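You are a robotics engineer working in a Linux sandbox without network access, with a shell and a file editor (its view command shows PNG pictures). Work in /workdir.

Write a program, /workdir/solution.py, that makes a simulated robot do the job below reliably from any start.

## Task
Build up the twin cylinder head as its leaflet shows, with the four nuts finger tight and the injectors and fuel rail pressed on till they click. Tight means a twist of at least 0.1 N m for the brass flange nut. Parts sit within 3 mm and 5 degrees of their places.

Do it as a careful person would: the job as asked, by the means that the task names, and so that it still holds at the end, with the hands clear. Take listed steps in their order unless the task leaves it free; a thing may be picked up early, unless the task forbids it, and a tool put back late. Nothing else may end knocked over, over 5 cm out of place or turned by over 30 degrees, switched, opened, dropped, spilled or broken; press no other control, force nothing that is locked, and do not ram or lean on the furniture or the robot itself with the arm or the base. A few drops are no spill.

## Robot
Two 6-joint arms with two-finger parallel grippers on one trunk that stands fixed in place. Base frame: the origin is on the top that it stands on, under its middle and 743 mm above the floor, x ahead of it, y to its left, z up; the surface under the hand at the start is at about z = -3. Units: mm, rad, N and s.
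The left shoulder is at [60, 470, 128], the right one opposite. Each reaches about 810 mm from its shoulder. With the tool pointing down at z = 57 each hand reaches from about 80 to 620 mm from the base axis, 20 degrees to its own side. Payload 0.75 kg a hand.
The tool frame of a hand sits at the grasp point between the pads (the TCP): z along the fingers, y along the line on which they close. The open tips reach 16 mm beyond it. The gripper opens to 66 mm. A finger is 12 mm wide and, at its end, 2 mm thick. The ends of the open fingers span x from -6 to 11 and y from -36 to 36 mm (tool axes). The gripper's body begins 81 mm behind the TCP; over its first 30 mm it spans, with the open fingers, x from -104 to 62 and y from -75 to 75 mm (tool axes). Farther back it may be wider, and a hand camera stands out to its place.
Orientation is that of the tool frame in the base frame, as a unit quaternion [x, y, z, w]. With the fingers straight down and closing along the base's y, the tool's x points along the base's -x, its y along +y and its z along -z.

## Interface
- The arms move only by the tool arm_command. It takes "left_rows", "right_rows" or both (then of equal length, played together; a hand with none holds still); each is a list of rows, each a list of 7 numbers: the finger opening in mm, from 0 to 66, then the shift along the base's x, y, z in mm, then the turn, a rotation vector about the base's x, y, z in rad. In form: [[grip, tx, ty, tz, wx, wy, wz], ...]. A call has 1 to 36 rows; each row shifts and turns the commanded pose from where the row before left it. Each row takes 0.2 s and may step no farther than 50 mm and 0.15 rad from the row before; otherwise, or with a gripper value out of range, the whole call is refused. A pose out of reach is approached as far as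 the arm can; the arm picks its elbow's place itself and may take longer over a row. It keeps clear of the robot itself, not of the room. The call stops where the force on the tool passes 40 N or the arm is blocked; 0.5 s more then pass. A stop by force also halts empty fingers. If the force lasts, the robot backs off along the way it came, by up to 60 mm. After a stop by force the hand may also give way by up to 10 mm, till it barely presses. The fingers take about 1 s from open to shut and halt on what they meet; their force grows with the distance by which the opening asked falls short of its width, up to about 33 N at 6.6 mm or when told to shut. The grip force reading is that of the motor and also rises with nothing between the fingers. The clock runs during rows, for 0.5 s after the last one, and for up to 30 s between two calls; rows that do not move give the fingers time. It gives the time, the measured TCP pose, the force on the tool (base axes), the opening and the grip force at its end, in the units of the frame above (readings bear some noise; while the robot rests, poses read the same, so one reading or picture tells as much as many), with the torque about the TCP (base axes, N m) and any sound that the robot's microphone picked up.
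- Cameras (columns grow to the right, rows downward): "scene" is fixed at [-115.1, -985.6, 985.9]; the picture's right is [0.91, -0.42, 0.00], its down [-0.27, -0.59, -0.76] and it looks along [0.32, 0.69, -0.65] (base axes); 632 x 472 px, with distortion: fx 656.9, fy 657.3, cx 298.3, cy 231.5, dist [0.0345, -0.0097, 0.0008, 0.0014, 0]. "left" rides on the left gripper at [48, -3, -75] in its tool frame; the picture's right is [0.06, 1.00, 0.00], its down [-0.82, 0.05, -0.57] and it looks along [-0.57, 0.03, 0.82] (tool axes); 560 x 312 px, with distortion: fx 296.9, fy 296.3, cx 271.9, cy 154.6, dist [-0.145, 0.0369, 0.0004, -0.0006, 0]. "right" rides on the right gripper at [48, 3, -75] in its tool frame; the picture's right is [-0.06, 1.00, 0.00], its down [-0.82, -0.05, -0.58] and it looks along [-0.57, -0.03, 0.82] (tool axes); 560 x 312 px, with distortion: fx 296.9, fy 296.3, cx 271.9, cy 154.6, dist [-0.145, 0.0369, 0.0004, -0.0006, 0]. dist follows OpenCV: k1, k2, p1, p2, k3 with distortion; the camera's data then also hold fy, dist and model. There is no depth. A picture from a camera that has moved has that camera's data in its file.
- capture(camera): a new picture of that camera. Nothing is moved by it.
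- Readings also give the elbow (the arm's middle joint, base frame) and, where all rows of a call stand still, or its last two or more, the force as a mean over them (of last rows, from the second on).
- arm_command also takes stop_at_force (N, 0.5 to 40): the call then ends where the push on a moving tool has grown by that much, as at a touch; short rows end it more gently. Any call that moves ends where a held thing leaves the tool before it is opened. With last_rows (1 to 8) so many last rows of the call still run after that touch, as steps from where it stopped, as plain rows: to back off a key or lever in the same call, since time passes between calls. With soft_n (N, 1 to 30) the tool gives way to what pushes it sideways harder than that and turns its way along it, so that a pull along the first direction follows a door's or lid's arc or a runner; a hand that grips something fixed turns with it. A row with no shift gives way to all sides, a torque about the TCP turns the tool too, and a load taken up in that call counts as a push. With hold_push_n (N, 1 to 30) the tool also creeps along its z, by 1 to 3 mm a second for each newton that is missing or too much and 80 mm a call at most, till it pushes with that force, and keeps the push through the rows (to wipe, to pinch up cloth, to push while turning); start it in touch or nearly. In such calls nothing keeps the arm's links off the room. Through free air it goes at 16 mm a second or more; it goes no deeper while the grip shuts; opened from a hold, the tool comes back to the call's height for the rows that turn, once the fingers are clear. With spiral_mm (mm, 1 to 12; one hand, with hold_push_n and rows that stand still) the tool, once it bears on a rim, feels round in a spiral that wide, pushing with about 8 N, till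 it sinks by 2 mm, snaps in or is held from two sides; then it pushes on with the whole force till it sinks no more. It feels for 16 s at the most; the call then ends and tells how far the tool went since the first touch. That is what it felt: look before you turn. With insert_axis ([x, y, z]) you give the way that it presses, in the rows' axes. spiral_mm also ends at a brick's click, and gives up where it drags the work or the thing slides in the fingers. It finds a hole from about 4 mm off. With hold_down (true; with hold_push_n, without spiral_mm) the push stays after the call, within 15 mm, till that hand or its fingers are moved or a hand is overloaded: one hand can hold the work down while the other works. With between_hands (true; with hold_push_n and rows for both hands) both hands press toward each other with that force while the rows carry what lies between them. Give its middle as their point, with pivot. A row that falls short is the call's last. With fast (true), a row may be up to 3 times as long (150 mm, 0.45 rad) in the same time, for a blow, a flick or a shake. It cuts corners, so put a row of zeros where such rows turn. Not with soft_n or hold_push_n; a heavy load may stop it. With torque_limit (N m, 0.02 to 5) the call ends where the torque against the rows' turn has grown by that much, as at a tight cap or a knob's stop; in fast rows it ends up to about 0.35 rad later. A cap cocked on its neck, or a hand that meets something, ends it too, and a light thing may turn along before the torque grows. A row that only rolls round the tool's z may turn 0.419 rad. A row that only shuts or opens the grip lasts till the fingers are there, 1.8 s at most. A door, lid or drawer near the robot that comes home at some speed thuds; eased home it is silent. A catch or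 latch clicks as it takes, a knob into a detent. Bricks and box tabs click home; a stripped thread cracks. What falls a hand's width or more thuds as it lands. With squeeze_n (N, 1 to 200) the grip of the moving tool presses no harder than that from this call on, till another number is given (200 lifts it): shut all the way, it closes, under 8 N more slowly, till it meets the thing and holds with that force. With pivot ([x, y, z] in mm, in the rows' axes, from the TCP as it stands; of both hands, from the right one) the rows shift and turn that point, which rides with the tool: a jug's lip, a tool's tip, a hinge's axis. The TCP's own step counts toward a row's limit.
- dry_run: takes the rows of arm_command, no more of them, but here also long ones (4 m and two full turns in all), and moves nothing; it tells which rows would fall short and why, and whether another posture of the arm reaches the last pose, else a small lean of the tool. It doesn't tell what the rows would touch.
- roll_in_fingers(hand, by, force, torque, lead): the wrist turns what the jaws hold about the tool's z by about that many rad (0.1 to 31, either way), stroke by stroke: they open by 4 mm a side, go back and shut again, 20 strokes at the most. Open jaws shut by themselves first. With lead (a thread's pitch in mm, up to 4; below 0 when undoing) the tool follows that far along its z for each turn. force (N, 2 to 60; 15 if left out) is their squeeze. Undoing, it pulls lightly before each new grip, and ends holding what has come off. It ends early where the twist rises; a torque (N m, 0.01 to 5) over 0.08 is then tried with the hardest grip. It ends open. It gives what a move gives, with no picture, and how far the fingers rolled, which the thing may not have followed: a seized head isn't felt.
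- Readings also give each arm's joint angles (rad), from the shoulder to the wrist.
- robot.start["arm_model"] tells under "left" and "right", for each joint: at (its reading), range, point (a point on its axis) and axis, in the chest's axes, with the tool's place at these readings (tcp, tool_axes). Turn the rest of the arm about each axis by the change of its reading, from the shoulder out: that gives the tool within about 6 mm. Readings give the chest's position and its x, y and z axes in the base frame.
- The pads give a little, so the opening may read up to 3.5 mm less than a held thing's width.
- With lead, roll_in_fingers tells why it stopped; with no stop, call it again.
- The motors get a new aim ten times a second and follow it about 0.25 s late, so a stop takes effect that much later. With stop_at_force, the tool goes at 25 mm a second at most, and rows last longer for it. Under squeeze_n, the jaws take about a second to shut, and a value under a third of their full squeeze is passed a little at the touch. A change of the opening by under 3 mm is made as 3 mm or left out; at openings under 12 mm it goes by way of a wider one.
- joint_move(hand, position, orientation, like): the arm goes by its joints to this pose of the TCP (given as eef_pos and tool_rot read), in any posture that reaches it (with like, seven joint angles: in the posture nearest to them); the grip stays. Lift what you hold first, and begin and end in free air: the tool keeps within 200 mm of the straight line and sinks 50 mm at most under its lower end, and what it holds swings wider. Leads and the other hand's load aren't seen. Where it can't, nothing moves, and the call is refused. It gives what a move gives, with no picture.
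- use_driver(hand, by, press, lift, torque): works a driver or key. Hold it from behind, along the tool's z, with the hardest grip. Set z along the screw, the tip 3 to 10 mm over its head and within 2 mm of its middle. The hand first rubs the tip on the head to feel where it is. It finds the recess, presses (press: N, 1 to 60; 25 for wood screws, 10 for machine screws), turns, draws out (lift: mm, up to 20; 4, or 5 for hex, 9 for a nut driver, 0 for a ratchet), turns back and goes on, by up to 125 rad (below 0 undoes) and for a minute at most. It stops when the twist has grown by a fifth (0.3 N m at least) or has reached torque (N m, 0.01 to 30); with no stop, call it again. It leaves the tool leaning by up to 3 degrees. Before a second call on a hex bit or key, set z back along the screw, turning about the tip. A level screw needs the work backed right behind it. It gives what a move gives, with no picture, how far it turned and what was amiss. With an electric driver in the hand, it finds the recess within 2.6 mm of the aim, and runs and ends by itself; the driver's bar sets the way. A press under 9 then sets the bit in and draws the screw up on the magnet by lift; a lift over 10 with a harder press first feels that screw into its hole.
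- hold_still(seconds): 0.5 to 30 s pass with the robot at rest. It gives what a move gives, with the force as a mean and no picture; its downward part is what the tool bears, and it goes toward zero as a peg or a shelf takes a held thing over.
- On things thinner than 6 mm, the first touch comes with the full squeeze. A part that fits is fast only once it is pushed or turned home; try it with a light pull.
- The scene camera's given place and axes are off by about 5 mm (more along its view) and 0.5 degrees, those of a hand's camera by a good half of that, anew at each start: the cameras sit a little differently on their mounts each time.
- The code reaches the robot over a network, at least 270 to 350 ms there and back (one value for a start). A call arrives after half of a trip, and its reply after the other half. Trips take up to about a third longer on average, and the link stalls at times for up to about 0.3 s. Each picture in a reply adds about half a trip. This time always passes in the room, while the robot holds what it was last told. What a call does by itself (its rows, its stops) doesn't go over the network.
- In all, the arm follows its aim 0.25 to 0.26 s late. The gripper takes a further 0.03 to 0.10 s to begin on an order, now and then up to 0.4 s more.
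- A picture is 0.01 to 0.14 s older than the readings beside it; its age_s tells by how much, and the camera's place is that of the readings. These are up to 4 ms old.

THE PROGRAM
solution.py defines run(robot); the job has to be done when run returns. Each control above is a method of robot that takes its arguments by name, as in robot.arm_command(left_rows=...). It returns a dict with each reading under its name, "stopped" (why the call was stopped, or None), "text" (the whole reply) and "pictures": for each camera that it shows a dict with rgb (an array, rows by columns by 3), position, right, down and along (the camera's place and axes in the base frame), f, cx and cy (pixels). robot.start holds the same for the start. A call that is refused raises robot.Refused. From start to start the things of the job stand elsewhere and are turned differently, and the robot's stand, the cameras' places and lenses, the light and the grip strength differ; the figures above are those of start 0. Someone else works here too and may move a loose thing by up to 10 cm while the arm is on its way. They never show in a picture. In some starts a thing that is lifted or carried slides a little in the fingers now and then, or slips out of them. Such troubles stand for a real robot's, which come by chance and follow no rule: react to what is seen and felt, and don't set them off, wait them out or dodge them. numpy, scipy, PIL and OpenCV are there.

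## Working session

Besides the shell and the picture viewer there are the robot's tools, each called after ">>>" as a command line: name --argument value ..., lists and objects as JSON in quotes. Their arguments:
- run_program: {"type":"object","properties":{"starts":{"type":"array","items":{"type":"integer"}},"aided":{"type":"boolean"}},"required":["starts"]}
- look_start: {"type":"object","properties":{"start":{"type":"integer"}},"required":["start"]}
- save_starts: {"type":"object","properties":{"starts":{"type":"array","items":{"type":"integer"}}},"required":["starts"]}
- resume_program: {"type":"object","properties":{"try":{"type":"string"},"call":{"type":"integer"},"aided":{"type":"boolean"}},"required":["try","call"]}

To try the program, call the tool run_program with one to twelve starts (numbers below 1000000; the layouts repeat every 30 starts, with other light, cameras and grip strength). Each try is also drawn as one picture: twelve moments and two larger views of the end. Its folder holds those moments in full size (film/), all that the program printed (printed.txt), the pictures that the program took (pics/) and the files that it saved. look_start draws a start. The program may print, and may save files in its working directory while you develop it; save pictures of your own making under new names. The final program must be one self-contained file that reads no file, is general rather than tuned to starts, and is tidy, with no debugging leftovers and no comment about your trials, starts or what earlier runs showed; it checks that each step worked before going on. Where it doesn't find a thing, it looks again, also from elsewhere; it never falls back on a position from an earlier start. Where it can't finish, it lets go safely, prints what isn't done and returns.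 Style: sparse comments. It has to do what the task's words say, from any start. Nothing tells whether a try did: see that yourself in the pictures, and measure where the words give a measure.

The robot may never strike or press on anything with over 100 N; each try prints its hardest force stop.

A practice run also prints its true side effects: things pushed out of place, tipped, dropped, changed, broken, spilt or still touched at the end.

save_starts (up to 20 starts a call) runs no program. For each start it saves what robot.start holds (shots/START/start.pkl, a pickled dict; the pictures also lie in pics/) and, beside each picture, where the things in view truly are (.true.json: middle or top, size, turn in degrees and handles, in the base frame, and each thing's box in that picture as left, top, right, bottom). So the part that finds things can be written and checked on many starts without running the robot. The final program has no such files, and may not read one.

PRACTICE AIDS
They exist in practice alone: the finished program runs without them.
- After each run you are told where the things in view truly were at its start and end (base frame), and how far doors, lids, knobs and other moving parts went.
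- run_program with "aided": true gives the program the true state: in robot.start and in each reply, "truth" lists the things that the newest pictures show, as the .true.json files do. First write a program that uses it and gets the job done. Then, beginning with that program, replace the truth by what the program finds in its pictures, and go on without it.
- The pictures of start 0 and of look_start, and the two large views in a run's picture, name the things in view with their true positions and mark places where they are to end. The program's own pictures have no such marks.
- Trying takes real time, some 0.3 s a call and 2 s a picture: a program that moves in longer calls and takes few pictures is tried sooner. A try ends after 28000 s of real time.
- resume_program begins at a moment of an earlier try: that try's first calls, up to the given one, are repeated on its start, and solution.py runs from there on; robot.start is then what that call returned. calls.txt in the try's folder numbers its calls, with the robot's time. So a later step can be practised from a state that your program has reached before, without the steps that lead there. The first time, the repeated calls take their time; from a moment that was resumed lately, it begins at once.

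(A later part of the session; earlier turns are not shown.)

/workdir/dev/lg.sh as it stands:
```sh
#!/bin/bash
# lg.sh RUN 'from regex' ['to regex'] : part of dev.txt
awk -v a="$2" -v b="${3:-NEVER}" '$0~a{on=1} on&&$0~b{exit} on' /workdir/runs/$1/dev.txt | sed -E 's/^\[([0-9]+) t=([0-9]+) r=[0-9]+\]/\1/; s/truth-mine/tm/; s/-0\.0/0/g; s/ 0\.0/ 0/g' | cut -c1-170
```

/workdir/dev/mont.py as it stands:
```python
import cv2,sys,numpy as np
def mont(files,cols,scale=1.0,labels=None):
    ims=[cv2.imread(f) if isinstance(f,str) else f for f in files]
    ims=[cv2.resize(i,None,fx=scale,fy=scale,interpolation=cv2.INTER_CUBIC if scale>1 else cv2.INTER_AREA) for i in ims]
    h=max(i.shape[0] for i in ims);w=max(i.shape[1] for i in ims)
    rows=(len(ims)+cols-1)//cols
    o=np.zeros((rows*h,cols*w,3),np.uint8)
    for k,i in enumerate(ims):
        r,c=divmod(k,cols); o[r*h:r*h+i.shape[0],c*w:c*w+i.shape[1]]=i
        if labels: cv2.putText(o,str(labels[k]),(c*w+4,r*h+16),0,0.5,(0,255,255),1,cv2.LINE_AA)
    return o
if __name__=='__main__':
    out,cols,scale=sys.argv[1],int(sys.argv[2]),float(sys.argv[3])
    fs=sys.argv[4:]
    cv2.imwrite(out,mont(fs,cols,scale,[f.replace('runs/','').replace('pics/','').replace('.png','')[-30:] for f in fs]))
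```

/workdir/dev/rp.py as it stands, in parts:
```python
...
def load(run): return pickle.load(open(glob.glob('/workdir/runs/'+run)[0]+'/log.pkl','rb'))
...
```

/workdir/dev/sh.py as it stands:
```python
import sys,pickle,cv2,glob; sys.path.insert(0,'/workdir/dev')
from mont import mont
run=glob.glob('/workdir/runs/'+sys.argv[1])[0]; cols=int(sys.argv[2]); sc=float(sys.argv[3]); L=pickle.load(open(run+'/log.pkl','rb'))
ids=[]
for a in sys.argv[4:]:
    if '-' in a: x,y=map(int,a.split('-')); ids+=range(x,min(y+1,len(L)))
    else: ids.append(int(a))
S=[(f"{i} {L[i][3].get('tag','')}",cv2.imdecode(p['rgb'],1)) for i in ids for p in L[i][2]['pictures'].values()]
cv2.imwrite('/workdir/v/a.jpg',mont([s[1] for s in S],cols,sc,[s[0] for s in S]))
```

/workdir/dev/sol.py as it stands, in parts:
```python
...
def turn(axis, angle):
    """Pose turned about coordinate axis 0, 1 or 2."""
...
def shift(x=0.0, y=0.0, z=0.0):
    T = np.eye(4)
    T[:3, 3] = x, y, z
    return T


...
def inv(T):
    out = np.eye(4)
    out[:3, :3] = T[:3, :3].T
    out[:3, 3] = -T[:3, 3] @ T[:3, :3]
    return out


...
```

>>> run_program --starts '[12,17]' --aided true

```text
start 12: the program ran to its end; ended at 2128 s after 1196 calls; force stops 2, the hardest at 41 N; side effects: none; picture: runs/021_start12/film.png
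truly, at the start (base frame, mm): shimmed tappet middle [319.0, 312.0, 8.0], turned -44.0 degrees; shimmed tappet middle [246.0, 346.0, 8.0], turned 11.0 degrees; shimmed tappet middle [476.0, -27.0, 8.0], turned 12.0 degrees; shimmed tappet middle [131.0, 144.0, 8.0], turned -149.0 degrees; camshaft middle [534.0, 342.0, 18.0], turned -87.0 degrees; cam bearing cap middle [258.0, -281.0, 4.0], turned 126.0 degrees; cam bearing cap middle [465.0, -139.0, 4.0], turned 168.0 degrees; brass flange nut middle [442.0, 93.0, 1.0], turned -28.0 degrees; brass flange nut middle [569.0, -381.0, 1.0], turned -136.0 degrees; brass flange nut middle [173.0, 23.0, 1.0], turned 61.0 degrees; brass flange nut middle [331.0, -339.0, 1.0], turned 148.0 degrees; port injector middle [571.0, -312.0, 4.0], turned 120.0 degrees; port injector middle [394.0, -371.0, 4.0], turned 3.0 degrees; fuel rail middle [409.0, -202.0, 5.0], turned 75.0 degrees; cylinder head leaflet middle [638.0, -17.0, 117.0], turned -93.0 degrees; long lead boot middle [293.0, 478.0, 4.0], turned -2.0 degrees
truly, at the end (base frame, mm): shimmed tappet middle [344.0, 18.0, 74.0], turned -162.0 degrees; shimmed tappet middle [345.0, 57.0, 74.0], turned -43.0 degrees; shimmed tappet middle [340.0, -64.0, 74.0], turned -149.0 degrees; shimmed tappet middle [341.0, -25.0, 74.0], turned 84.0 degrees; camshaft middle [343.0, 18.0, 105.0], turned -92.0 degrees; cam bearing cap middle [345.0, 93.0, 115.0], turned 87.0 degrees; cam bearing cap middle [339.0, -100.0, 115.0], turned -91.0 degrees; brass flange nut middle [316.0, -99.0, 131.0], turned -154.0 degrees; brass flange nut middle [363.0, -101.0, 131.0], turned -91.0 degrees; brass flange nut middle [370.0, 92.0, 131.0], turned -132.0 degrees; brass flange nut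 middle [322.0, 94.0, 131.0], turned 94.0 degrees; port injector middle [260.0, -41.0, 58.0], turned -94.0 degrees; port injector middle [263.0, 41.0, 58.0], turned -94.0 degrees; fuel rail middle [266.0, -1.0, 95.0], turned 88.0 degrees; long lead boot middle [335.0, 484.0, 4.0], turned -2.0 degrees; long lead boot middle [293.0, 478.0, 4.0], turned -2.0 degrees
The cylinder head is built up.

start 17: the program ran to its end; ended at 1819 s after 1044 calls; force stops 0; side effects: none; picture: runs/021_start17/film.png
truly, at the start (base frame, mm): shimmed tappet middle [452.0, 95.0, 11.0], turned 86.0 degrees; shimmed tappet middle [395.0, 382.0, 11.0], turned -98.0 degrees; shimmed tappet middle [399.0, 87.0, 11.0], turned 97.0 degrees; shimmed tappet middle [165.0, 288.0, 11.0], turned -3.0 degrees; camshaft middle [360.0, 170.0, 35.0], turned 177.0 degrees; cam bearing cap middle [455.0, -210.0, 7.0], turned -65.0 degrees; brass flange nut middle [99.0, -44.0, 5.0], turned 139.0 degrees; brass flange nut middle [190.0, 29.0, 5.0], turned -29.0 degrees; brass flange nut middle [277.0, -230.0, 5.0], turned 144.0 degrees; brass flange nut middle [280.0, -471.0, 5.0], turned 168.0 degrees; port injector middle [391.0, -51.0, 7.0], turned -13.0 degrees; port injector middle [345.0, -241.0, 7.0], turned 29.0 degrees; fuel rail middle [371.0, -512.0, 8.0], turned 121.0 degrees; cylinder head leaflet middle [626.0, -72.0, 130.0], turned -93.0 degrees
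truly, at the end (base frame, mm): shimmed tappet middle [310.0, 2.0, 71.0], turned -86.0 degrees; shimmed tappet middle [305.0, -72.0, 71.0], turned 142.0 degrees; shimmed tappet middle [308.0, -33.0, 71.0], turned 174.0 degrees; shimmed tappet middle [303.0, -107.0, 71.0], turned -118.0 degrees; camshaft middle [308.0, -34.0, 98.0], turned -93.0 degrees; cam bearing cap middle [301.0, -139.0, 107.0], turned -93.0 degrees; cam bearing cap middle [311.0, 34.0, 107.0], turned -93.0 degrees; brass flange nut middle [333.0, 33.0, 122.0], turned 90.0 degrees; brass flange nut middle [290.0, 36.0, 122.0], turned 135.0 degrees; brass flange nut middle [280.0, -138.0, 122.0], turned 180.0 degrees; brass flange nut middle [322.0, -141.0, 122.0], turned 20.0 degrees; port injector middle [231.0, -85.0, 56.0], turned -92.0 degrees; port injector middle [235.0, -11.0, 56.0], turned -94.0 degrees; fuel rail middle [374.0, -445.0, 12.0], turned 32.0 degrees; long lead boot middle [313.0, 435.0, 9.0], turned -3.0 degrees; long lead boot middle [271.0, 430.0, 9.0], turned -3.0 degrees
Stopped (fuel rail: it wasn't where it had been seen). Not fitted: 1 x fuel rail.
```

```bash
cd /workdir && bash dev/lg.sh 021_start17 'install fuel' | grep -v " feel" | head -40; bash dev/lg.sh 021_start17 'install fuel' | head -12; echo; bash dev/lg.sh 021_start12 'install fuel' | grep -v " feel" | head -30;  bash dev/lg.sh 021_start12 'install fuel' | head -9; grep -c . runs/021_start12/calls.txt; grep -h "SETBACK\|seek\|world" runs/021_start*/dev.txt; ls -la cache/w runs/021_start12
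```

```text
852 == install fuel rail 0
852 plan right cost 12 grip 65 from [360.2 -513.9 9.1] SEAT
854  spot 0.73 [-0.8 1.3 0.3] z 0.2 tm [11.6 0.6 -1.4] tilt 97 yaw 121.0
856  spot 0.66 [1.0 -0.9 0.2] z 0.4 tm [10.6 1.5 -1.6] tilt 97 yaw 121.0
916 SETBACK in lower : it wouldn't go into its place
926 plan right cost 14 grip 70 from [360.2 -513.9 9.1] SEAT
928  spot 0.67 [4.8 -7.9 -0.2] z -0.3 tm [9.9 1.8 -0.9] tilt 97 yaw 121.0
928 plan right cost 14 grip 70 from [365.1 -521.8 8.9] SEAT
930  spot 0.69 [-0.2 0.1 0] z -0.3 tm [10.1 1.7 -0.9] tilt 97 yaw 121.0
932  spot 0.63 [0.5 -0.4 0.5] z 0.2 tm [9.7 2.0 -1.4] tilt 97 yaw 121.0
960   ! {'right hand out of reach, approached as far as the arm can': "row 4 (row 4: the arm would meet the robot's body; short by 3.0 mm and 0 rad)"}
990   ! {'right hand out of reach, approached as far as the arm can': "row 4 (row 4: the arm would meet the robot's body; short by 3.0 mm and 0 rad)"}
995 SETBACK in lower : it wouldn't go into its place
1004 plan right cost 16 grip 66 from [365.1 -521.8 8.9] stage [370.2 -402.7 8.5]
1006  spot 0.79 [1.8 0.2 0.1] z -0.2 tm [10.1 1.6 -1.0] tilt 97 yaw 121.0
1008  spot 0.68 [0 0.3 -0.1] z -0.3 tm [10.1 1.3 -0.9] tilt 97 yaw 121.0
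1022 plan right cost 5 grip 63 from [375.0 -400.0 9.2] SEAT
1024  spot 0.52 [2.4 1.0 0] z 0 tm [7.6 1.0 -1.2] tilt 97 yaw -60.0
1026  spot 0.67 [-2.1 -1.5 -0.3] z -0.2 tm [9.7 2.5 -0.9] tilt 97 yaw -60.0
1033   ! {'stopped': 'stopped in row 22 (right hand): the held thing left the tool', 'heard': 'thud, thud'}
1033 SETBACK in travel : it slipped out of the fingers
1037 plan right cost 8 grip 63 from [375.2 -400.0 8.9] SEAT
1039 SETBACK in spot : it wasn't where it had been seen
1043 SETBACK in install : fuel rail: it wasn't where it had been seen
1044 end cpu 60.84
852 == install fuel rail 0
852 plan right cost 12 grip 65 from [360.2 -513.9 9.1] SEAT
854  spot 0.73 [-0.8 1.3 0.3] z 0.2 tm [11.6 0.6 -1.4] tilt 97 yaw 121.0
856  spot 0.66 [1.0 -0.9 0.2] z 0.4 tm [10.6 1.5 -1.6] tilt 97 yaw 121.0
861  feel 0.53 alt 0.66 gap -0.3 [0.4 0.2 -0.9][0.0 -0.5 0.1] at [104.5 -487.9 -69.3] tm [9.7 2.2 -1.1] tilt 97 yaw 121.0
866  feel 0.53 alt 0.51 gap -0.3 [0.4 0.1 -1.0][0.0 -0.6 -0.1] at [-72.4 -0.1 63.1] tm [7.5 3.6 0] tilt 0 yaw 87.0
871  feel 0.49 alt 0.50 gap -0.3 [0.3 -0.1 -1.0][0.1 -0.6 -0.6] at [-75.5 0.1 31.7] tm [8.2 3.2 -0.1] tilt 1 yaw 88.0
873  feel 0.56 alt 0.56 gap -0.3 [-0.5 0.3 -2.5][0.3 4.5 -0.6] at [-77.3 -0.1 32.0] tm [9.9 3.2 -0.3] tilt 1 yaw 87.0
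875  feel 0.50 alt 0.51 gap -0.3 [-0.4 0.3 -2.4][0.4 4.6 -0.8] at [-77.9 -0.2 31.5] tm [9.4 3.3 0.1] tilt 1 yaw 87.0
877  feel 0.50 alt 0.55 gap -0.3 [-0.5 0.3 -2.5][0.5 4.5 -0.7] at [-77.4 -0.5 39.1] tm [10.1 3.7 -0.9] tilt 1 yaw 88.0
880  feel 0.53 alt 0.53 gap -0.3 [9.1 0.1 -1.8][0.4 -1.0 -0.5] at [-75.8 9.6 34.4] tm [9.9 -4.7 -0.6] tilt 1 yaw 82.0
882  feel 0.53 alt 0.60 gap -0.3 [9.0 0.2 -1.8][0.4 -0.9 -0.5] at [-76.0 10.0 34.3] tm [10.1 -5.1 -0.5] tilt 1 yaw 82.0

970 == install fuel rail 0
970 plan right cost 8 grip 63 from [413.1 -193.5 5.6] SEAT
972  spot 0.69 [0.5 -0.4 0.4] z 0.4 tm [-4.6 -8.1 -1.0] tilt 97 yaw 75.0
974  spot 0.65 [0.1 0.2 0.3] z 0.7 tm [-4.7 -8.3 -1.3] tilt 97 yaw 75.0
1043 SETBACK in lower : it wouldn't go into its place
1053 plan right cost 10 grip 61 from [413.1 -193.5 5.6] SEAT
1055  spot 0.74 [1.4 0.6 0.1] z 0 tm [-4.5 -8.1 -0.7] tilt 97 yaw 73.0
1057  spot 0.63 [0.4 -0.2 0.6] z 0.6 tm [-4.9 -7.9 -1.3] tilt 97 yaw 73.0
1134 SETBACK in lower : it wouldn't go into its place
1144 plan right cost 10 grip 60 from [413.1 -193.5 5.6] SEAT
1146  spot 0.64 [0.6 2.0 0.3] z 0.3 tm [-4.6 -10.5 -0.9] tilt 97 yaw 75.0
1148  spot 0.67 [0.1 2.0 -1.0] z -0.9 tm [-4.7 -12.5 0] tilt 97 yaw 75.0
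1171  misfit 0.46 [0.5 -0.4 0.1] [0 -0.5 -0.6] tm [-1.9 -2.9 2.2] tilt 0 yaw 88.0
1176   press [0 0 -10.0] [-77.6 -40.1 48.1] gap 0
1177   press [0 0 -17.0] [-77.8 -39.7 48.7] gap 0
1178   press [0 0 -24.0] [-77.5 -40.2 48.6] gap 0
1179   ! {'stopped': 'stopped in row 4 (right hand): the force on the tool passed its limit at 41 N (the readings are from after the stop)', 'heard': 'snap'}
1179   press [0 0 -30.0] [-78.2 -39.7 49.0] gap 0
1188   press [0 0 -10.0] [-79.9 40.2 46.9] gap 0
1189   press [0 0 -17.0] [-79.3 41.1 47.1] gap 0
1190   press [0 0 -24.0] [-79.9 40.6 47.1] gap 0
1191   ! {'stopped': 'stopped in row 3 (left hand): the force on the tool passed its limit at 40 N (the readings are from after the stop)'}
1191   press [0 0 -30.0] [-80.4 40.7 47.4] gap 0
1195  misfit 0.52 [0.5 -0.1 0.6] [0.5 0.4 -0.3] tm [-0.8 -4.2 0.7] tilt 0 yaw 88.0
1195 DONE fuel rail 0
1196 end cpu 66.79
970 == install fuel rail 0
970 plan right cost 8 grip 63 from [413.1 -193.5 5.6] SEAT
972  spot 0.69 [0.5 -0.4 0.4] z 0.4 tm [-4.6 -8.1 -1.0] tilt 97 yaw 75.0
974  spot 0.65 [0.1 0.2 0.3] z 0.7 tm [-4.7 -8.3 -1.3] tilt 97 yaw 75.0
980  feel 0.63 alt 0.65 gap -0.1 [0.6 0.5 -0.7][0.3 0.4 0.2] at [76.5 -191.3 -70.1] tm [-4.9 -8.9 -0.8] tilt 97 yaw 75.0
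985  feel 0.69 alt 0.69 gap -0.1 [3.3 -0.1 -1.1][0.1 -3.3 -0.4] at [-74.5 2.7 60.7] tm [-1.0 -5.0 0.2] tilt 1 yaw 88.0
989  feel 0.64 alt 0.70 gap -0.1 [3.3 0 -1.0][0.3 -3.1 -0.6] at [-75.1 0.7 33.7] tm [-1.4 -5.0 -0.2] tilt 1 yaw 92.0
991  feel 0.67 alt 0.68 gap -0.1 [3.3 -0.1 -1.1][0.3 -3.1 -0.6] at [-75.2 1.1 33.6] tm [-1.3 -5.5 -0.1] tilt 1 yaw 92.0
993  feel 0.64 alt 0.69 gap -0.1 [2.8 0 -1.3][0.5 -3.3 -0.8] at [-74.1 -1.0 37.0] tm [-1.3 -4.2 0.5] tilt 0 yaw 91.0
1196
[98 t=191 r=139] world /workdir/cache/w/1799055243_5028.pkl
[484 t=877 r=679] SETBACK in start_nut : the thread didn't take
[1043 t=1835 r=1510] SETBACK in lower : it wouldn't go into its place
[1134 t=1986 r=1656] SETBACK in lower : it wouldn't go into its place
[82 t=150 r=111] world /workdir/cache/w/1799055214_5025.pkl
[234 t=406 r=306] SETBACK in lower : it wouldn't go into its place
[306 t=529 r=401] SETBACK in pick : it slipped out of the fingers
[916 t=1585 r=1309] SETBACK in lower : it wouldn't go into its place
[995 t=1715 r=1436] SETBACK in lower : it wouldn't go into its place
[1033 t=1797 r=1498] SETBACK in travel : it slipped out of the fingers
[1039 t=1808 r=1505] SETBACK in spot : it wasn't where it had been seen
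[1043 t=1815 r=1508] SETBACK in install : fuel rail: it wasn't where it had been seen
cache/w:
total 60196
drwxr-xr-x 2 agent agent     4096 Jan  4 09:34 .
drwxr-xr-x 3 agent agent     4096 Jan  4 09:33 ..
-rw-r--r-- 1 agent agent 28016232 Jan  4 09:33 1799055214_5025.pkl
-rw-r--r-- 1 agent agent 33614867 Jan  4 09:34 1799055243_5028.pkl

runs/021_start12:
total 97368
drwxr-xr-x  4 agent agent     4096 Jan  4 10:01 .
drwxr-xr-x 58 agent agent     4096 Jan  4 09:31 ..
-rw-r--r--  1 agent agent    28270 Jan  1  1970 calls.txt
-rw-r--r--  1 agent agent 17036278 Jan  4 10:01 ckpt.pkl
-rw-r--r--  1 agent agent    38395 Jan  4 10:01 dev.txt
drwxr-xr-x  2 agent agent     4096 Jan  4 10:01 film
-rw-r--r--  1 agent agent  1667176 Jan  1  1970 film.png
-rw-r--r--  1 agent agent 80774941 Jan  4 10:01 log.pkl
drwxr-xr-x  2 agent agent    20480 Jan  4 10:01 pics
-rw-r--r--  1 agent agent       31 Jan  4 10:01 printed.txt
-rw-r--r--  1 agent agent    95565 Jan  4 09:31 solution.py
```

```bash
cd /workdir && python3 dev/rp.py 2 560 021_start12 980 985 021_start17 871 880
```

```text
(no output)
```

View /workdir/v/a.jpg

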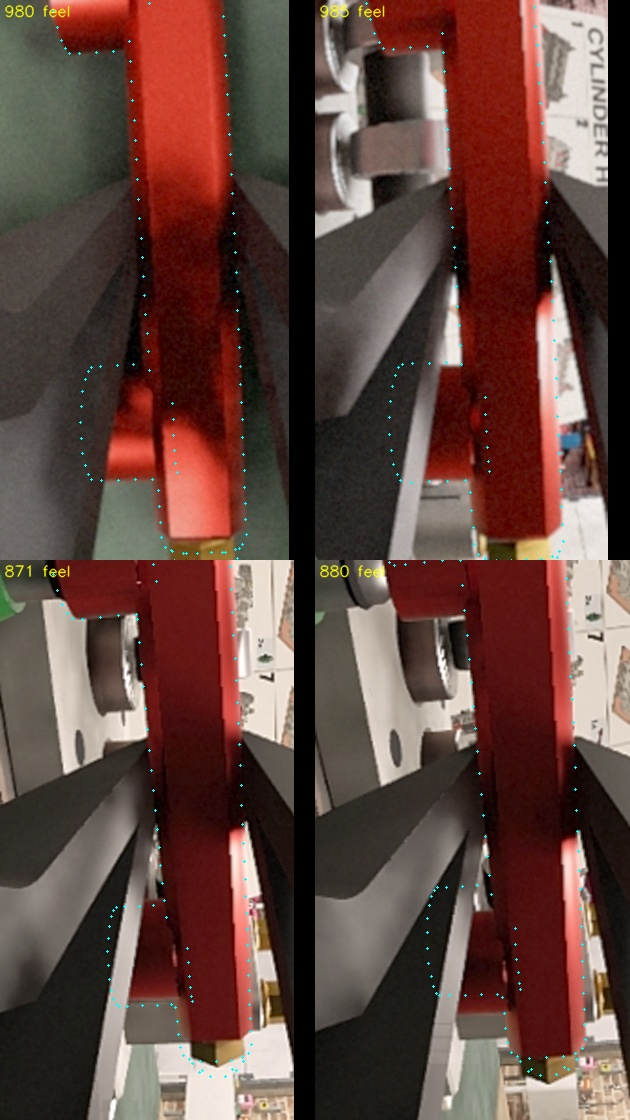

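```bash
cd /workdir && python3 dev/rp.py 3 520 021_start12 972 1171 1195 021_start17 854 1024 1026; cat dev/fitshape.py | head -40; sed -n 1,47p dev/shapes.py | grep -i -A6 "def rail"
```

```text
import sys,time,inspect
from shapes import *
S=samples(); ims=[]
def soft(sh,p,T):
    pts,st,w=sh.seen_edges(p,T); uv,n,l=trace(p,T,pts,st); m,c=edge_offsets(p,uv,n,3); ok=sample(p.clear,uv)>0
    return (w*l*ok*np.minimum(c/.12,1)*np.exp(-m**2/1.5)).sum()/(w*l*ok).sum()
for name in sys.argv[1:]:
    sel=[x for x in S if kind(x[2])==name and (x[1].tag=='near' or name in('camshaft','rail'))][:30]
    P={k:v.default for k,v in inspect.signature(MAKE[name]).parameters.items() if k!='k'}; poses=[]
    spread=[5,5,.7 if name!='camshaft' else 1.5,.15 if name in('camshaft','injector') else .01,.01,.05]
    ax=lambda T:(frame(T[:3,2],EZ,T[:3,3]) if name=='injector' else frame(unit(T[:3,0]*[1,1,0]),EZ,T[:3,3]))[:3,:3]
    for s,p,t,k,b in sel:
        sh=MAKE[name](k); T=true_pose(t,k,b); T=search(sh,p,[T@turn(0,r) for r in((-.2,0,.2) if name=='camshaft' else(0,))],8)[0]; poses.append(T)
    def total(P):
        base=MAKE[name](1.,**P); out=[]
        for (s,p,t,k,b),T in zip(sel,fit):
            sh=Fake.__new__(Fake); sh=object.__new__(Shape); sh.__dict__=dict(base.__dict__); sh.edges=base.edges*np.array([k,k,1,1])[:,None]; sh.planes=[x*[1,1,1,k] for x in base.planes]
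            out.append(soft(sh,p,T))
        return np.mean(out)
    for x in sel: x[1].__class__=type('P',(Picture,),{'smooth':x[1].smooth})
    for step in (1,.6,.3,.15):
        fit=[refine(MAKE[name](k,**P),[p],T,spread,ax(T),(3,2,2)) for (s,p,t,k,b),T in zip(sel,poses)]
        cur=total(P)
        for key in P:
            for sg in (1,-1):
                for n in range(3):
                    Q=dict(P); Q[key]+=sg*step*(5 if key[0]=='a' else 1); v=total(Q)
                    if v>cur+1e-4: P,cur=Q,v
                    else: break
                if n: break
    print(name,round(cur,3),','.join(f'{k}={round(v,2)}' for k,v in P.items()))
    print(np.mean([between(np.eye(4),inv(true_pose(t,k,b))@F) for (s,p,t,k,b),F in zip(sel,fit)],0))
    if name=='camshaft': print([(t['tilt'],int(np.degrees(np.arctan2(F[2,1],F[2,2])))) for (s,p,t,k,b),F in zip(sel,fit)])
    ims+=[draw(p,MAKE[name](k,**P),[F],330) for (s,p,t,k,b),F in list(zip(sel,fit))[:4]]
cv2.imwrite('/workdir/v/a.jpg',mont(ims,6,1))
def rail(k,L=63,w=8,h=8,c=2.5,cr=11,cz=-20,ct=-4,d=40,br=6.5,bl=70.3):
    return Shape(k,[(np.vstack([grid([-L,L],[-w,w],[c-h,h-c]),grid([-L,L],[c-w,w-c],[-h,h])]),RED),(apply(ALONG,lathe((br,-bl),(br,bl),sides=6)),BRASS)]+[(lathe((cr,cz),(cr,ct))+x*EX,RED) for x in(-d,d)],[(shift(x,0,cz)@DOWN,7.3) for x in(-d,d)],3.5)
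def camshaft(k,r=10.45,b=15.6,n=6.15,nd=16.4,w=6.85,a1=50,a2=-52,a3=85,a4=-80,x1=59.3,x2=21,j=12.3,g0=-140,g1=-125.3,gr=30.8,c0=-108.5,c1=-104.4,c2=-84.1,c3=-80,cr=15.65,e0=83,e1=108.1,e2=116):
    rod=lambda r,a,b:apply(ALONG,lathe((r,a),(r,b)))
    S=[(rod(r,g1,e2),DARK),(rod(gr,g0,g1),DARK),(rod(cr,c0,c1),STEEL),(rod(j,c1,c2),STEEL),(rod(cr,c2,c3),STEEL),(rod(j,e0,e1),STEEL)]
    for x,a in zip((-x1,-x2,x2,x1),(a1,a2,a3,a4)): S.append((apply(turn(0,-np.radians(a)),np.vstack([rod(b,x-w,x+w),rod(n,x-w,x+w)+nd*EZ])),STEEL))
    return Shape(k,S,[],4)
```

View /workdir/v/a.jpg

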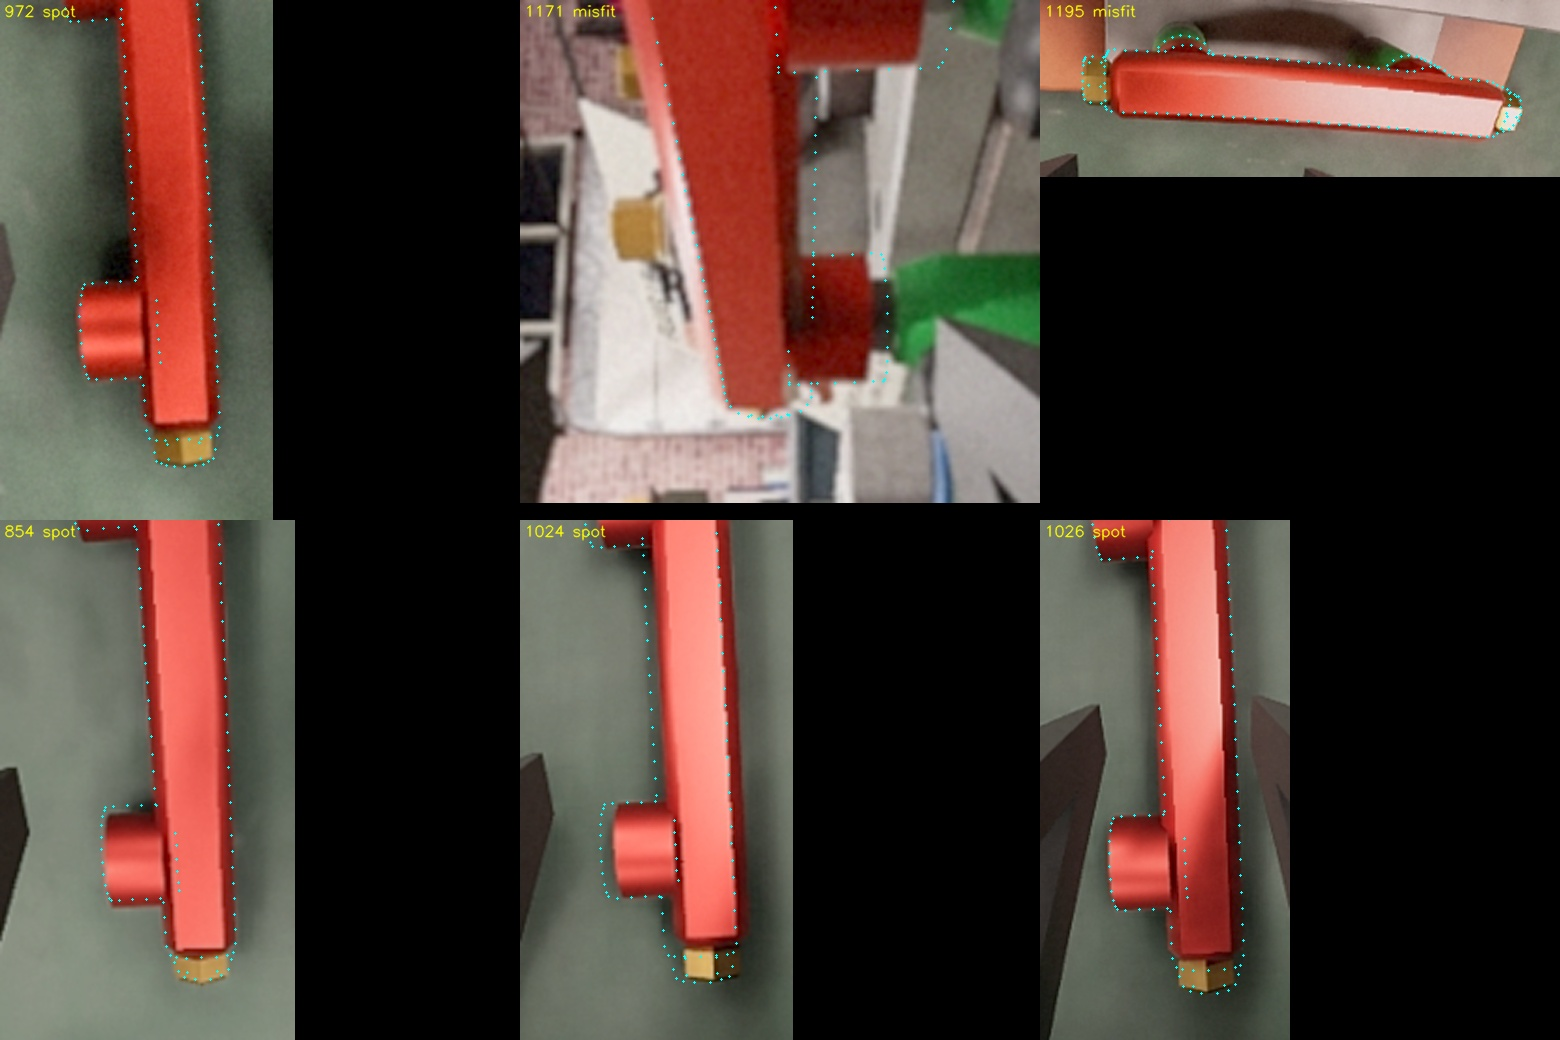

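```bash
cd /workdir && bash dev/lg.sh 021_start17 'install injector' 'install fuel' | cut -c1-140 | head -60; bash dev/lg.sh 021_start17 'install tappet' 'install camsh' | awk '$1>150 && $1<240' | cut -c1-140
```

```text
716 == install injector 1
716 plan right cost 12 grip 137 from [337.4 -245.4 8.7] stage [232.6 -14.5 27.5]
718  spot 0.68 [0.1 0.1 0.1] z 0 tm [7.6 4.3 -1.8] tilt 90 yaw 29.0
720  spot 0.68 [0.1 -0.1 0] z 0 tm [7.5 4.4 -1.8] tilt 90 yaw 29.0
725  feel 0.54 alt 0.68 gap -0.6 [0.3 -0.4 0.3][0.1 0 0] at [32.9 -176.5 -69.9] tm [7.9 4.2 -0.8] tilt 90 yaw 29.0
729  feel 0.22 alt 0.25 gap -0.6 [0.3 -0.5 0.4][0.1 0 0] at [-73.1 41.3 -8.2] tm [6.4 3.8 -1.3] tilt 0 yaw -162.0
735  feel 0.17 alt 0.19 gap -0.6 [0.3 -0.6 0.4][-0.1 -0.1 0.1] at [-74.6 39.5 -42.1] tm [6.8 3.8 -2.1] tilt 1 yaw -162.0
737  feel 0.20 alt 0.20 gap -0.6 [0.8 -0.6 -0.4][0.5 7.4 -0.5] at [-80.5 35.4 -48.8] tm [9.3 5.3 -0.7] tilt 1 yaw -162.0
740 plan left cost 0 grip 2 from [230.9 -11.0 58.0] SEAT
743  spot 0.64 [0.0 0 -0.4] z 28.0 tm [7.1 3.0 -0.6] tilt 0 yaw -155.0
745  spot 0.49 [-0.3 -0.2 -0.4] z 27.6 tm [7.4 3.1 -0.2] tilt 0 yaw -155.0
751  feel 0.25 alt 0.49 gap -1.3 [-0.5 0.1 -0.5][-0.4 0.3 -0.1] at [-75.3 39.9 -50.8] tm [7.7 4.2 0] tilt 0 yaw -155.0
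754  feel 0.56 alt 0.60 gap -1.3 [-0.6 0.1 -0.6][-0.6 0.3 -0.3] at [-75.0 41.3 -10.4] tm [7.3 4.3 0.7] tilt 0 yaw -94.0
760  feel 0.57 alt 0.59 gap -1.3 [-0.5 0.2 -0.6][-0.5 0.2 -0.5] at [-75.1 39.8 -41.9] tm [6.4 4.3 0.7] tilt 1 yaw -94.0
762  feel 0.51 alt 0.59 gap -1.3 [-0.5 0.2 -0.6][-0.4 0.2 -0.7] at [-74.9 39.1 -47.6] tm [6.2 3.9 0] tilt 1 yaw -94.0
763   press [0 0 -10.0] [-79.5 36.7 1.3] gap 26.0
764   press [0 0 -17.0] [-79.2 37.2 0.8] gap 26.0
765   ! {'heard': 'snap'}
765   press [0 0 -24.0] [-78.8 36.6 -0.2] gap 26.2
770  misfit 0.49 [-0.4 -0.2 1.5] [-0.3 -0.1 0.3] tm [6.7 3.3 -1.7] tilt 0 yaw -94.0
770 DONE injector 1
770 == install injector 0
770 plan right cost 34 grip 101 from [383.0 -56.4 8.8] stage [296.1 -244.5 8.8]
773  spot 0.53 [-0.1 -0.3 0.1] z 0.1 tm [8.1 5.7 -1.9] tilt 90 yaw -13.0
775  spot 0.50 [0.1 0.1 0.1] z 0.2 tm [8.0 5.6 -2.1] tilt 90 yaw -13.0
784  feel 0.17 alt 0.50 gap -1.7 [-1.1 0 3.2][0 0 -0.3] at [87.3 39.4 -67.8] tm [8.1 6.4 -1.5] tilt 90 yaw 168.0
787  feel 0.38 alt 0.38 gap -1.7 [-0.1 0 4.5][-0.2 0.3 -0.3] at [1.9 -200.7 -46.5] tm [9.0 3.3 -0.5] tilt 89 yaw 175.0
792 plan right cost 12 grip 137 from [300.0 -275.0 8.8] stage [227.7 -88.1 27.5]
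794  spot 0.59 [-0.8 0.8 0] z 0 tm [8.8 3.2 0.2] tilt 90 yaw -179.0
796  spot 0.54 [0.1 0 0] z -0.1 tm [8.7 3.1 0.3] tilt 90 yaw -179.0
800  feel 0.47 alt 0.54 gap -0.4 [-1.7 -0.5 -0.1][0.1 0 -0.1] at [9.3 -203.3 -69.9] tm [8.2 4.1 0.2] tilt 90 yaw -179.0
804  feel 0.32 alt 0.32 gap -1.3 [-3.2 -0.4 5.1][-0.4 3.7 0.5] at [-73.6 -38.3 -8.1] tm [5.5 2.9 -1.4] tilt 3 yaw -165.0
810  feel 0.25 alt 0.25 gap -1.3 [-3.3 -0.4 5.1][-0.3 3.6 0.5] at [-75.0 -38.6 -36.4] tm [6.2 3.0 -2.3] tilt 1 yaw -166.0
812  feel 0.26 alt 0.24 gap -1.3 [-3.3 -0.4 5.0][-0.2 3.6 0.4] at [-74.3 -39.2 -36.9] tm [5.7 3.7 -1.9] tilt 1 yaw -166.0
814  feel 0.20 alt 0.19 gap -1.3 [-3.3 -0.4 5.0][-0.1 3.5 0.4] at [-75.3 -39.4 -30.9] tm [6.4 2.8 -2.4] tilt 1 yaw -166.0
819  feel 0.25 alt 0.23 gap -1.3 [-3.3 -0.4 5.0][0 3.4 0.4] at [-74.5 -39.4 -37.0] tm [5.8 3.0 -1.7] tilt 1 yaw -166.0
821  feel 0.24 alt 0.24 gap -1.3 [-3.3 -0.4 4.9][0.1 3.3 0.4] at [-74.7 -40.4 -43.6] tm [5.9 3.7 -2.6] tilt 0 yaw -166.0
823  feel 0.20 alt 0.21 gap -1.3 [-3.3 -0.3 5.0][0.1 3.4 0.3] at [-74.3 -39.9 -48.2] tm [6.6 3.4 -2.4] tilt 1 yaw -166.0
826 plan right cost 0 grip 3 from [227.0 -84.3 58.0] SEAT
828  spot 0.65 [0.3 0.2 -0.2] z 28.2 tm [6.7 3.1 -0.8] tilt 0 yaw -166.0
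830  spot 0.52 [0.4 0.2 -1.0] z 27.2 tm [6.3 3.0 0.2] tilt 0 yaw -166.0
835  feel 0.41 alt 0.52 gap -1.3 [-0.6 -0.3 -0.7][-0.2 0.4 0] at [-74.3 -39.4 -51.3] tm [6.1 2.9 0.5] tilt 0 yaw -166.0
838  feel 0.52 alt 0.58 gap -1.3 [-0.7 -0.3 -0.7][-0.1 0.5 0] at [-75.2 -38.5 -5.9] tm [7.2 1.5 0.6] tilt 1 yaw -93.0
842  feel 0.40 alt 0.45 gap -1.3 [-0.7 -0.4 -0.6][-0.3 0.6 0] at [-74.9 -39.5 -42.5] tm [6.9 1.4 1.4] tilt 1 yaw -92.0
844  feel 0.43 alt 0.43 gap -1.3 [-1.4 -0.5 0.6][-0.6 0.9 0.4] at [-74.8 -38.7 -51.2] tm [6.6 0.5 2.3] tilt 1 yaw -92.0
845   press [0 0 -10.0] [-79.5 -36.7 0] gap 26.0
846   press [0 0 -17.0] [-79.7 -37.3 -0.5] gap 26.0
847   ! {'heard': 'snap'}
847   press [0 0 -24.0] [-80.0 -37.0 -2.0] gap 26.0
852  misfit 0.54 [-0.1 0.4 0.5] [-0.1 0.1 0.7] tm [7.1 2.4 -0.7] tilt 0 yaw -92.0
852 DONE injector 0
152  misfit 0.48 [0.0 -0.8 -0.2] [0.0 0.2 0] tm [7.5 4.3 0.9] tilt 0 yaw 174.0
152 DONE tappet 2
152 == install tappet 3
152 plan left cost 0 grip 0 from [445.6 90.7 10.8] SEAT
154  spot 0.92 [0.3 -0.2 -0.1] z -0.1 tm [6.0 4.4 0.3] tilt 0 yaw 86.0
156  spot 0.87 [0.3 -0.4 0.3] z 0.1 tm [5.7 4.8 0] tilt 0 yaw 86.0
164  feel 0.66 alt 0.87 gap -1.0 [1.9 0.1 -2.2][0.0 -0.3 0] at [145.8 169.7 -80.6] tm [6.2 4.5 0.3] tilt 0 yaw 86.0
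167  feel 0.58 alt 0.59 gap -1.0 [1.8 0.2 -2.2][0.0 -0.2 0] at [0.2 59.6 25.4] tm [6.9 3.0 0.4] tilt 0 yaw 94.0
174  feel 0.66 alt 0.70 gap -1.0 [1.9 0.2 -2.3][0.0 -0.4 0] at [0.3 58.4 -2.6] tm [7.0 3.0 0.3] tilt 1 yaw 95.0
176  feel 0.64 alt 0.68 gap -1.0 [1.9 0.2 -2.4][0 -0.6 0] at [0.3 58.6 -2.3] tm [7.0 2.9 0.1] tilt 1 yaw 95.0
178  feel 0.67 alt 0.68 gap -1.0 [1.9 0.2 -2.4][-0.1 -0.6 0] at [0 58.2 -2.4] tm [7.3 3.2 0.1] tilt 1 yaw 95.0
180  feel 0.66 alt 0.67 gap -1.0 [1.9 0.1 -2.4][-0.2 -0.5 0] at [1.2 58.2 9.0] tm [7.2 3.3 -0.4] tilt 1 yaw 95.0
183  feel 0.62 alt 0.67 gap -1.0 [1.9 0.2 -2.5][-0.2 -0.6 0] at [0.3 58.5 -2.5] tm [6.9 3.0 0.2] tilt 1 yaw 95.0
185  feel 0.66 alt 0.67 gap -1.0 [1.9 0.1 -2.5][-0.2 -0.6 0] at [0.1 58.2 -2.3] tm [7.2 3.1 0] tilt 1 yaw 95.0
187  feel 0.64 alt 0.65 gap -1.0 [1.9 0.1 -2.5][-0.3 -0.5 0] at [0.1 58.1 -2.4] tm [7.2 3.2 0.1] tilt 1 yaw 95.0
189  feel 0.68 alt 0.69 gap -1.0 [1.9 0.1 -2.5][-0.3 -0.4 0] at [0.6 58.4 8.2] tm [6.7 4.1 0.3] tilt 1 yaw 94.0
197  feel 0.68 alt 0.68 gap -1.0 [1.9 0.2 -2.5][-0.2 -0.5 0] at [1.0 58.4 -1.8] tm [6.4 3.1 -0.5] tilt 1 yaw 95.0
199  feel 0.69 alt 0.69 gap -1.0 [1.9 0.2 -2.5][-0.1 -0.5 0] at [0.9 58.4 -1.9] tm [6.5 3.1 -0.4] tilt 1 yaw 95.0
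201  feel 0.65 alt 0.65 gap -1.0 [1.9 0.2 -2.5][-0.1 -0.5 0] at [0.9 58.4 -1.9] tm [6.5 3.1 -0.4] tilt 1 yaw 95.0
203  feel 0.67 alt 0.69 gap -1.0 [1.9 0.1 -2.5][-0.2 -0.4 0] at [1.5 57.3 8.5] tm [7.0 3.1 0] tilt 1 yaw 94.0
206  feel 0.68 alt 0.68 gap -1.0 [1.9 0.1 -2.5][-0.2 -0.5 0] at [0.6 58.4 -0.2] tm [6.7 3.0 0] tilt 1 yaw 95.0
208  feel 0.67 alt 0.68 gap -1.0 [1.9 0.1 -2.6][-0.2 -0.5 0] at [0.7 57.8 -2.1] tm [6.7 3.5 -0.2] tilt 1 yaw 95.0
210  feel 0.66 alt 0.66 gap -1.0 [1.9 0.2 -2.6][-0.3 -0.5 0] at [0.1 58.0 -2.1] tm [7.2 3.3 -0.1] tilt 2 yaw 95.0
212  feel 0.70 alt 0.71 gap -1.0 [1.9 0.2 -2.6][-0.2 -0.4 0] at [0.7 60.0 3.3] tm [6.5 3.7 -0.2] tilt 1 yaw 94.0
218  feel 0.66 alt 0.68 gap -1.0 [1.9 0.1 -2.6][-0.3 -0.4 0] at [-0.4 58.1 -2.4] tm [6.6 3.2 0.1] tilt 1 yaw 95.0
220  feel 0.67 alt 0.67 gap -1.0 [1.9 0.1 -2.6][-0.4 -0.4 0] at [-0.2 57.6 -2.1] tm [6.5 3.6 -0.2] tilt 2 yaw 95.0
222  feel 0.68 alt 0.68 gap -1.0 [1.9 0.1 -2.6][-0.4 -0.4 0] at [0.3 57.8 -2.2] tm [7.1 3.5 -0.1] tilt 2 yaw 95.0
224  feel 0.70 alt 0.70 gap -1.0 [1.9 0.1 -2.6][-0.3 -0.4 0] at [-0.8 58.4 4.4] tm [6.9 4.0 -0.2] tilt 1 yaw 94.0
228  feel 0.69 alt 0.68 gap -1.0 [1.9 0.2 -2.6][-0.3 -0.4 0] at [0.3 58.5 -2.4] tm [7.0 2.9 0.1] tilt 1 yaw 95.0
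230  feel 0.66 alt 0.67 gap -1.0 [1.9 0.2 -2.6][-0.3 -0.4 0] at [0.2 58.3 -2.5] tm [7.1 3.1 0.2] tilt 1 yaw 95.0
232  feel 0.66 alt 0.65 gap -1.0 [1.9 0.1 -2.7][-0.3 -0.4 0] at [0.3 58.4 -2.3] tm [7.1 3.0 0.1] tilt 1 yaw 95.0
234  feel 0.67 alt 0.67 gap -1.0 [1.9 0.2 -2.6][-0.1 -0.3 0] at [0.1 57.4 7.9] tm [7.2 3.9 0.6] tilt 1 yaw 94.0
234 SETBACK in lower : it wouldn't go into its place
```

```bash
cd /workdir && cat > /tmp/a.py <<'EOF'
import sys; sys.path.insert(0,'/workdir/dev')
from rp import *
for run,ids in (('021_start17',(174,176,199,206,210)),('020_start1',(183,193,195,199))):
    L=load(run); st=[l[3]['state'] for l in L if l and 'state' in l[3]][0]; H=shift(*st[:3])@turn(2,st[3])
    for i in ids:
        T=inv(H)@L[i][3]['tool']; print(run,i,st[4].round(3),T[:3,3],'x',T[:3,0],'z',T[:3,2]*57.3,[L[k][2].get('left_force') for k in (i-1,)])
EOF
python3 /tmp/a.py; python3 dev/sh.py 021_start17 2 1.2 167 176 729 735; bash dev/lg.sh 021_start17 'SETBACK in lower' 'install camsh' | cut -c1-140
```

```text
021_start17 174 0.923 [ 1.57 58.53 22.9 ] x [-0.25 -0.97  0.01] z [  0.04  -0.31 -57.3 ] [[1.3, -3.0, 13.8]]
021_start17 176 0.923 [ 1.61 58.71 23.06] x [-0.25 -0.97  0.01] z [  0.15  -0.51 -57.3 ] [[0.7, -4.1, 14.8]]
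021_start17 199 0.923 [ 2.14 58.56 23.34] x [-0.25 -0.97  0.01] z [  0.28  -0.55 -57.3 ] [[-0.4, -1.1, 16.7]]
021_start17 206 0.923 [ 1.89 58.77 24.87] x [-0.25 -0.97  0.02] z [  0.23  -1.07 -57.29] [[4.5, -10.4, 2.6]]
021_start17 210 0.923 [ 1.43 58.48 23.01] x [-0.25 -0.97  0.02] z [  0.27  -1.12 -57.29] [[-1.8, -1.4, 12.3]]
020_start1 183 0.932 [ 0.48 58.02 24.17] x [-0.   -1.    0.02] z [  0.77  -1.09 -57.28] [[0.0, -0.2, 15.5]]
020_start1 193 0.932 [ 0.06 60.18 23.12] x [ 0.   -1.    0.03] z [  1.55  -1.85 -57.25] [[-3.0, 4.9, 6.1]]
020_start1 195 0.932 [-0.17 60.89 22.05] x [ 0.   -1.    0.03] z [  1.64  -1.81 -57.25] [[-3.7, 7.0, 13.8]]
020_start1 199 0.932 [-0.67 59.73 26.99] x [ 0.   -1.    0.03] z [  0.73  -1.45 -57.28] [[-3.7, 4.1, -1.9]]
234 SETBACK in lower : it wouldn't go into its place
242 plan left cost 0 grip 1 from [445.6 90.7 10.8] SEAT
244  spot 0.91 [0.5 0.3 -0.2] z -0.2 tm [5.9 4.0 0.4] tilt 0 yaw 86.0
246  spot 0.84 [-0.2 -0.1 0.2] z 0 tm [6.1 4.1 0.2] tilt 0 yaw 86.0
250  feel 0.75 alt 0.84 gap -1.0 [0.0 0 -1.6][-0.1 -0.5 0] at [147.9 169.4 -80.5] tm [6.3 4.9 0.2] tilt 0 yaw 86.0
254  feel 0.54 alt 0.58 gap -1.0 [0.2 0.1 -1.7][-0.2 -0.8 0] at [0.4 59.1 23.2] tm [6.9 3.5 0.5] tilt 1 yaw -86.0
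262  feel 0.53 alt 0.56 gap -1.0 [0.3 0.1 -1.9][-0.2 -1.0 0] at [-0.2 58.8 -8.5] tm [6.4 3.6 -0.3] tilt 1 yaw -86.0
266  misfit 0.55 [0.0 0 -0.7] [0.5 0 0] tm [7.2 3.7 1.4] tilt 0 yaw -86.0
266 DONE tappet 3
```

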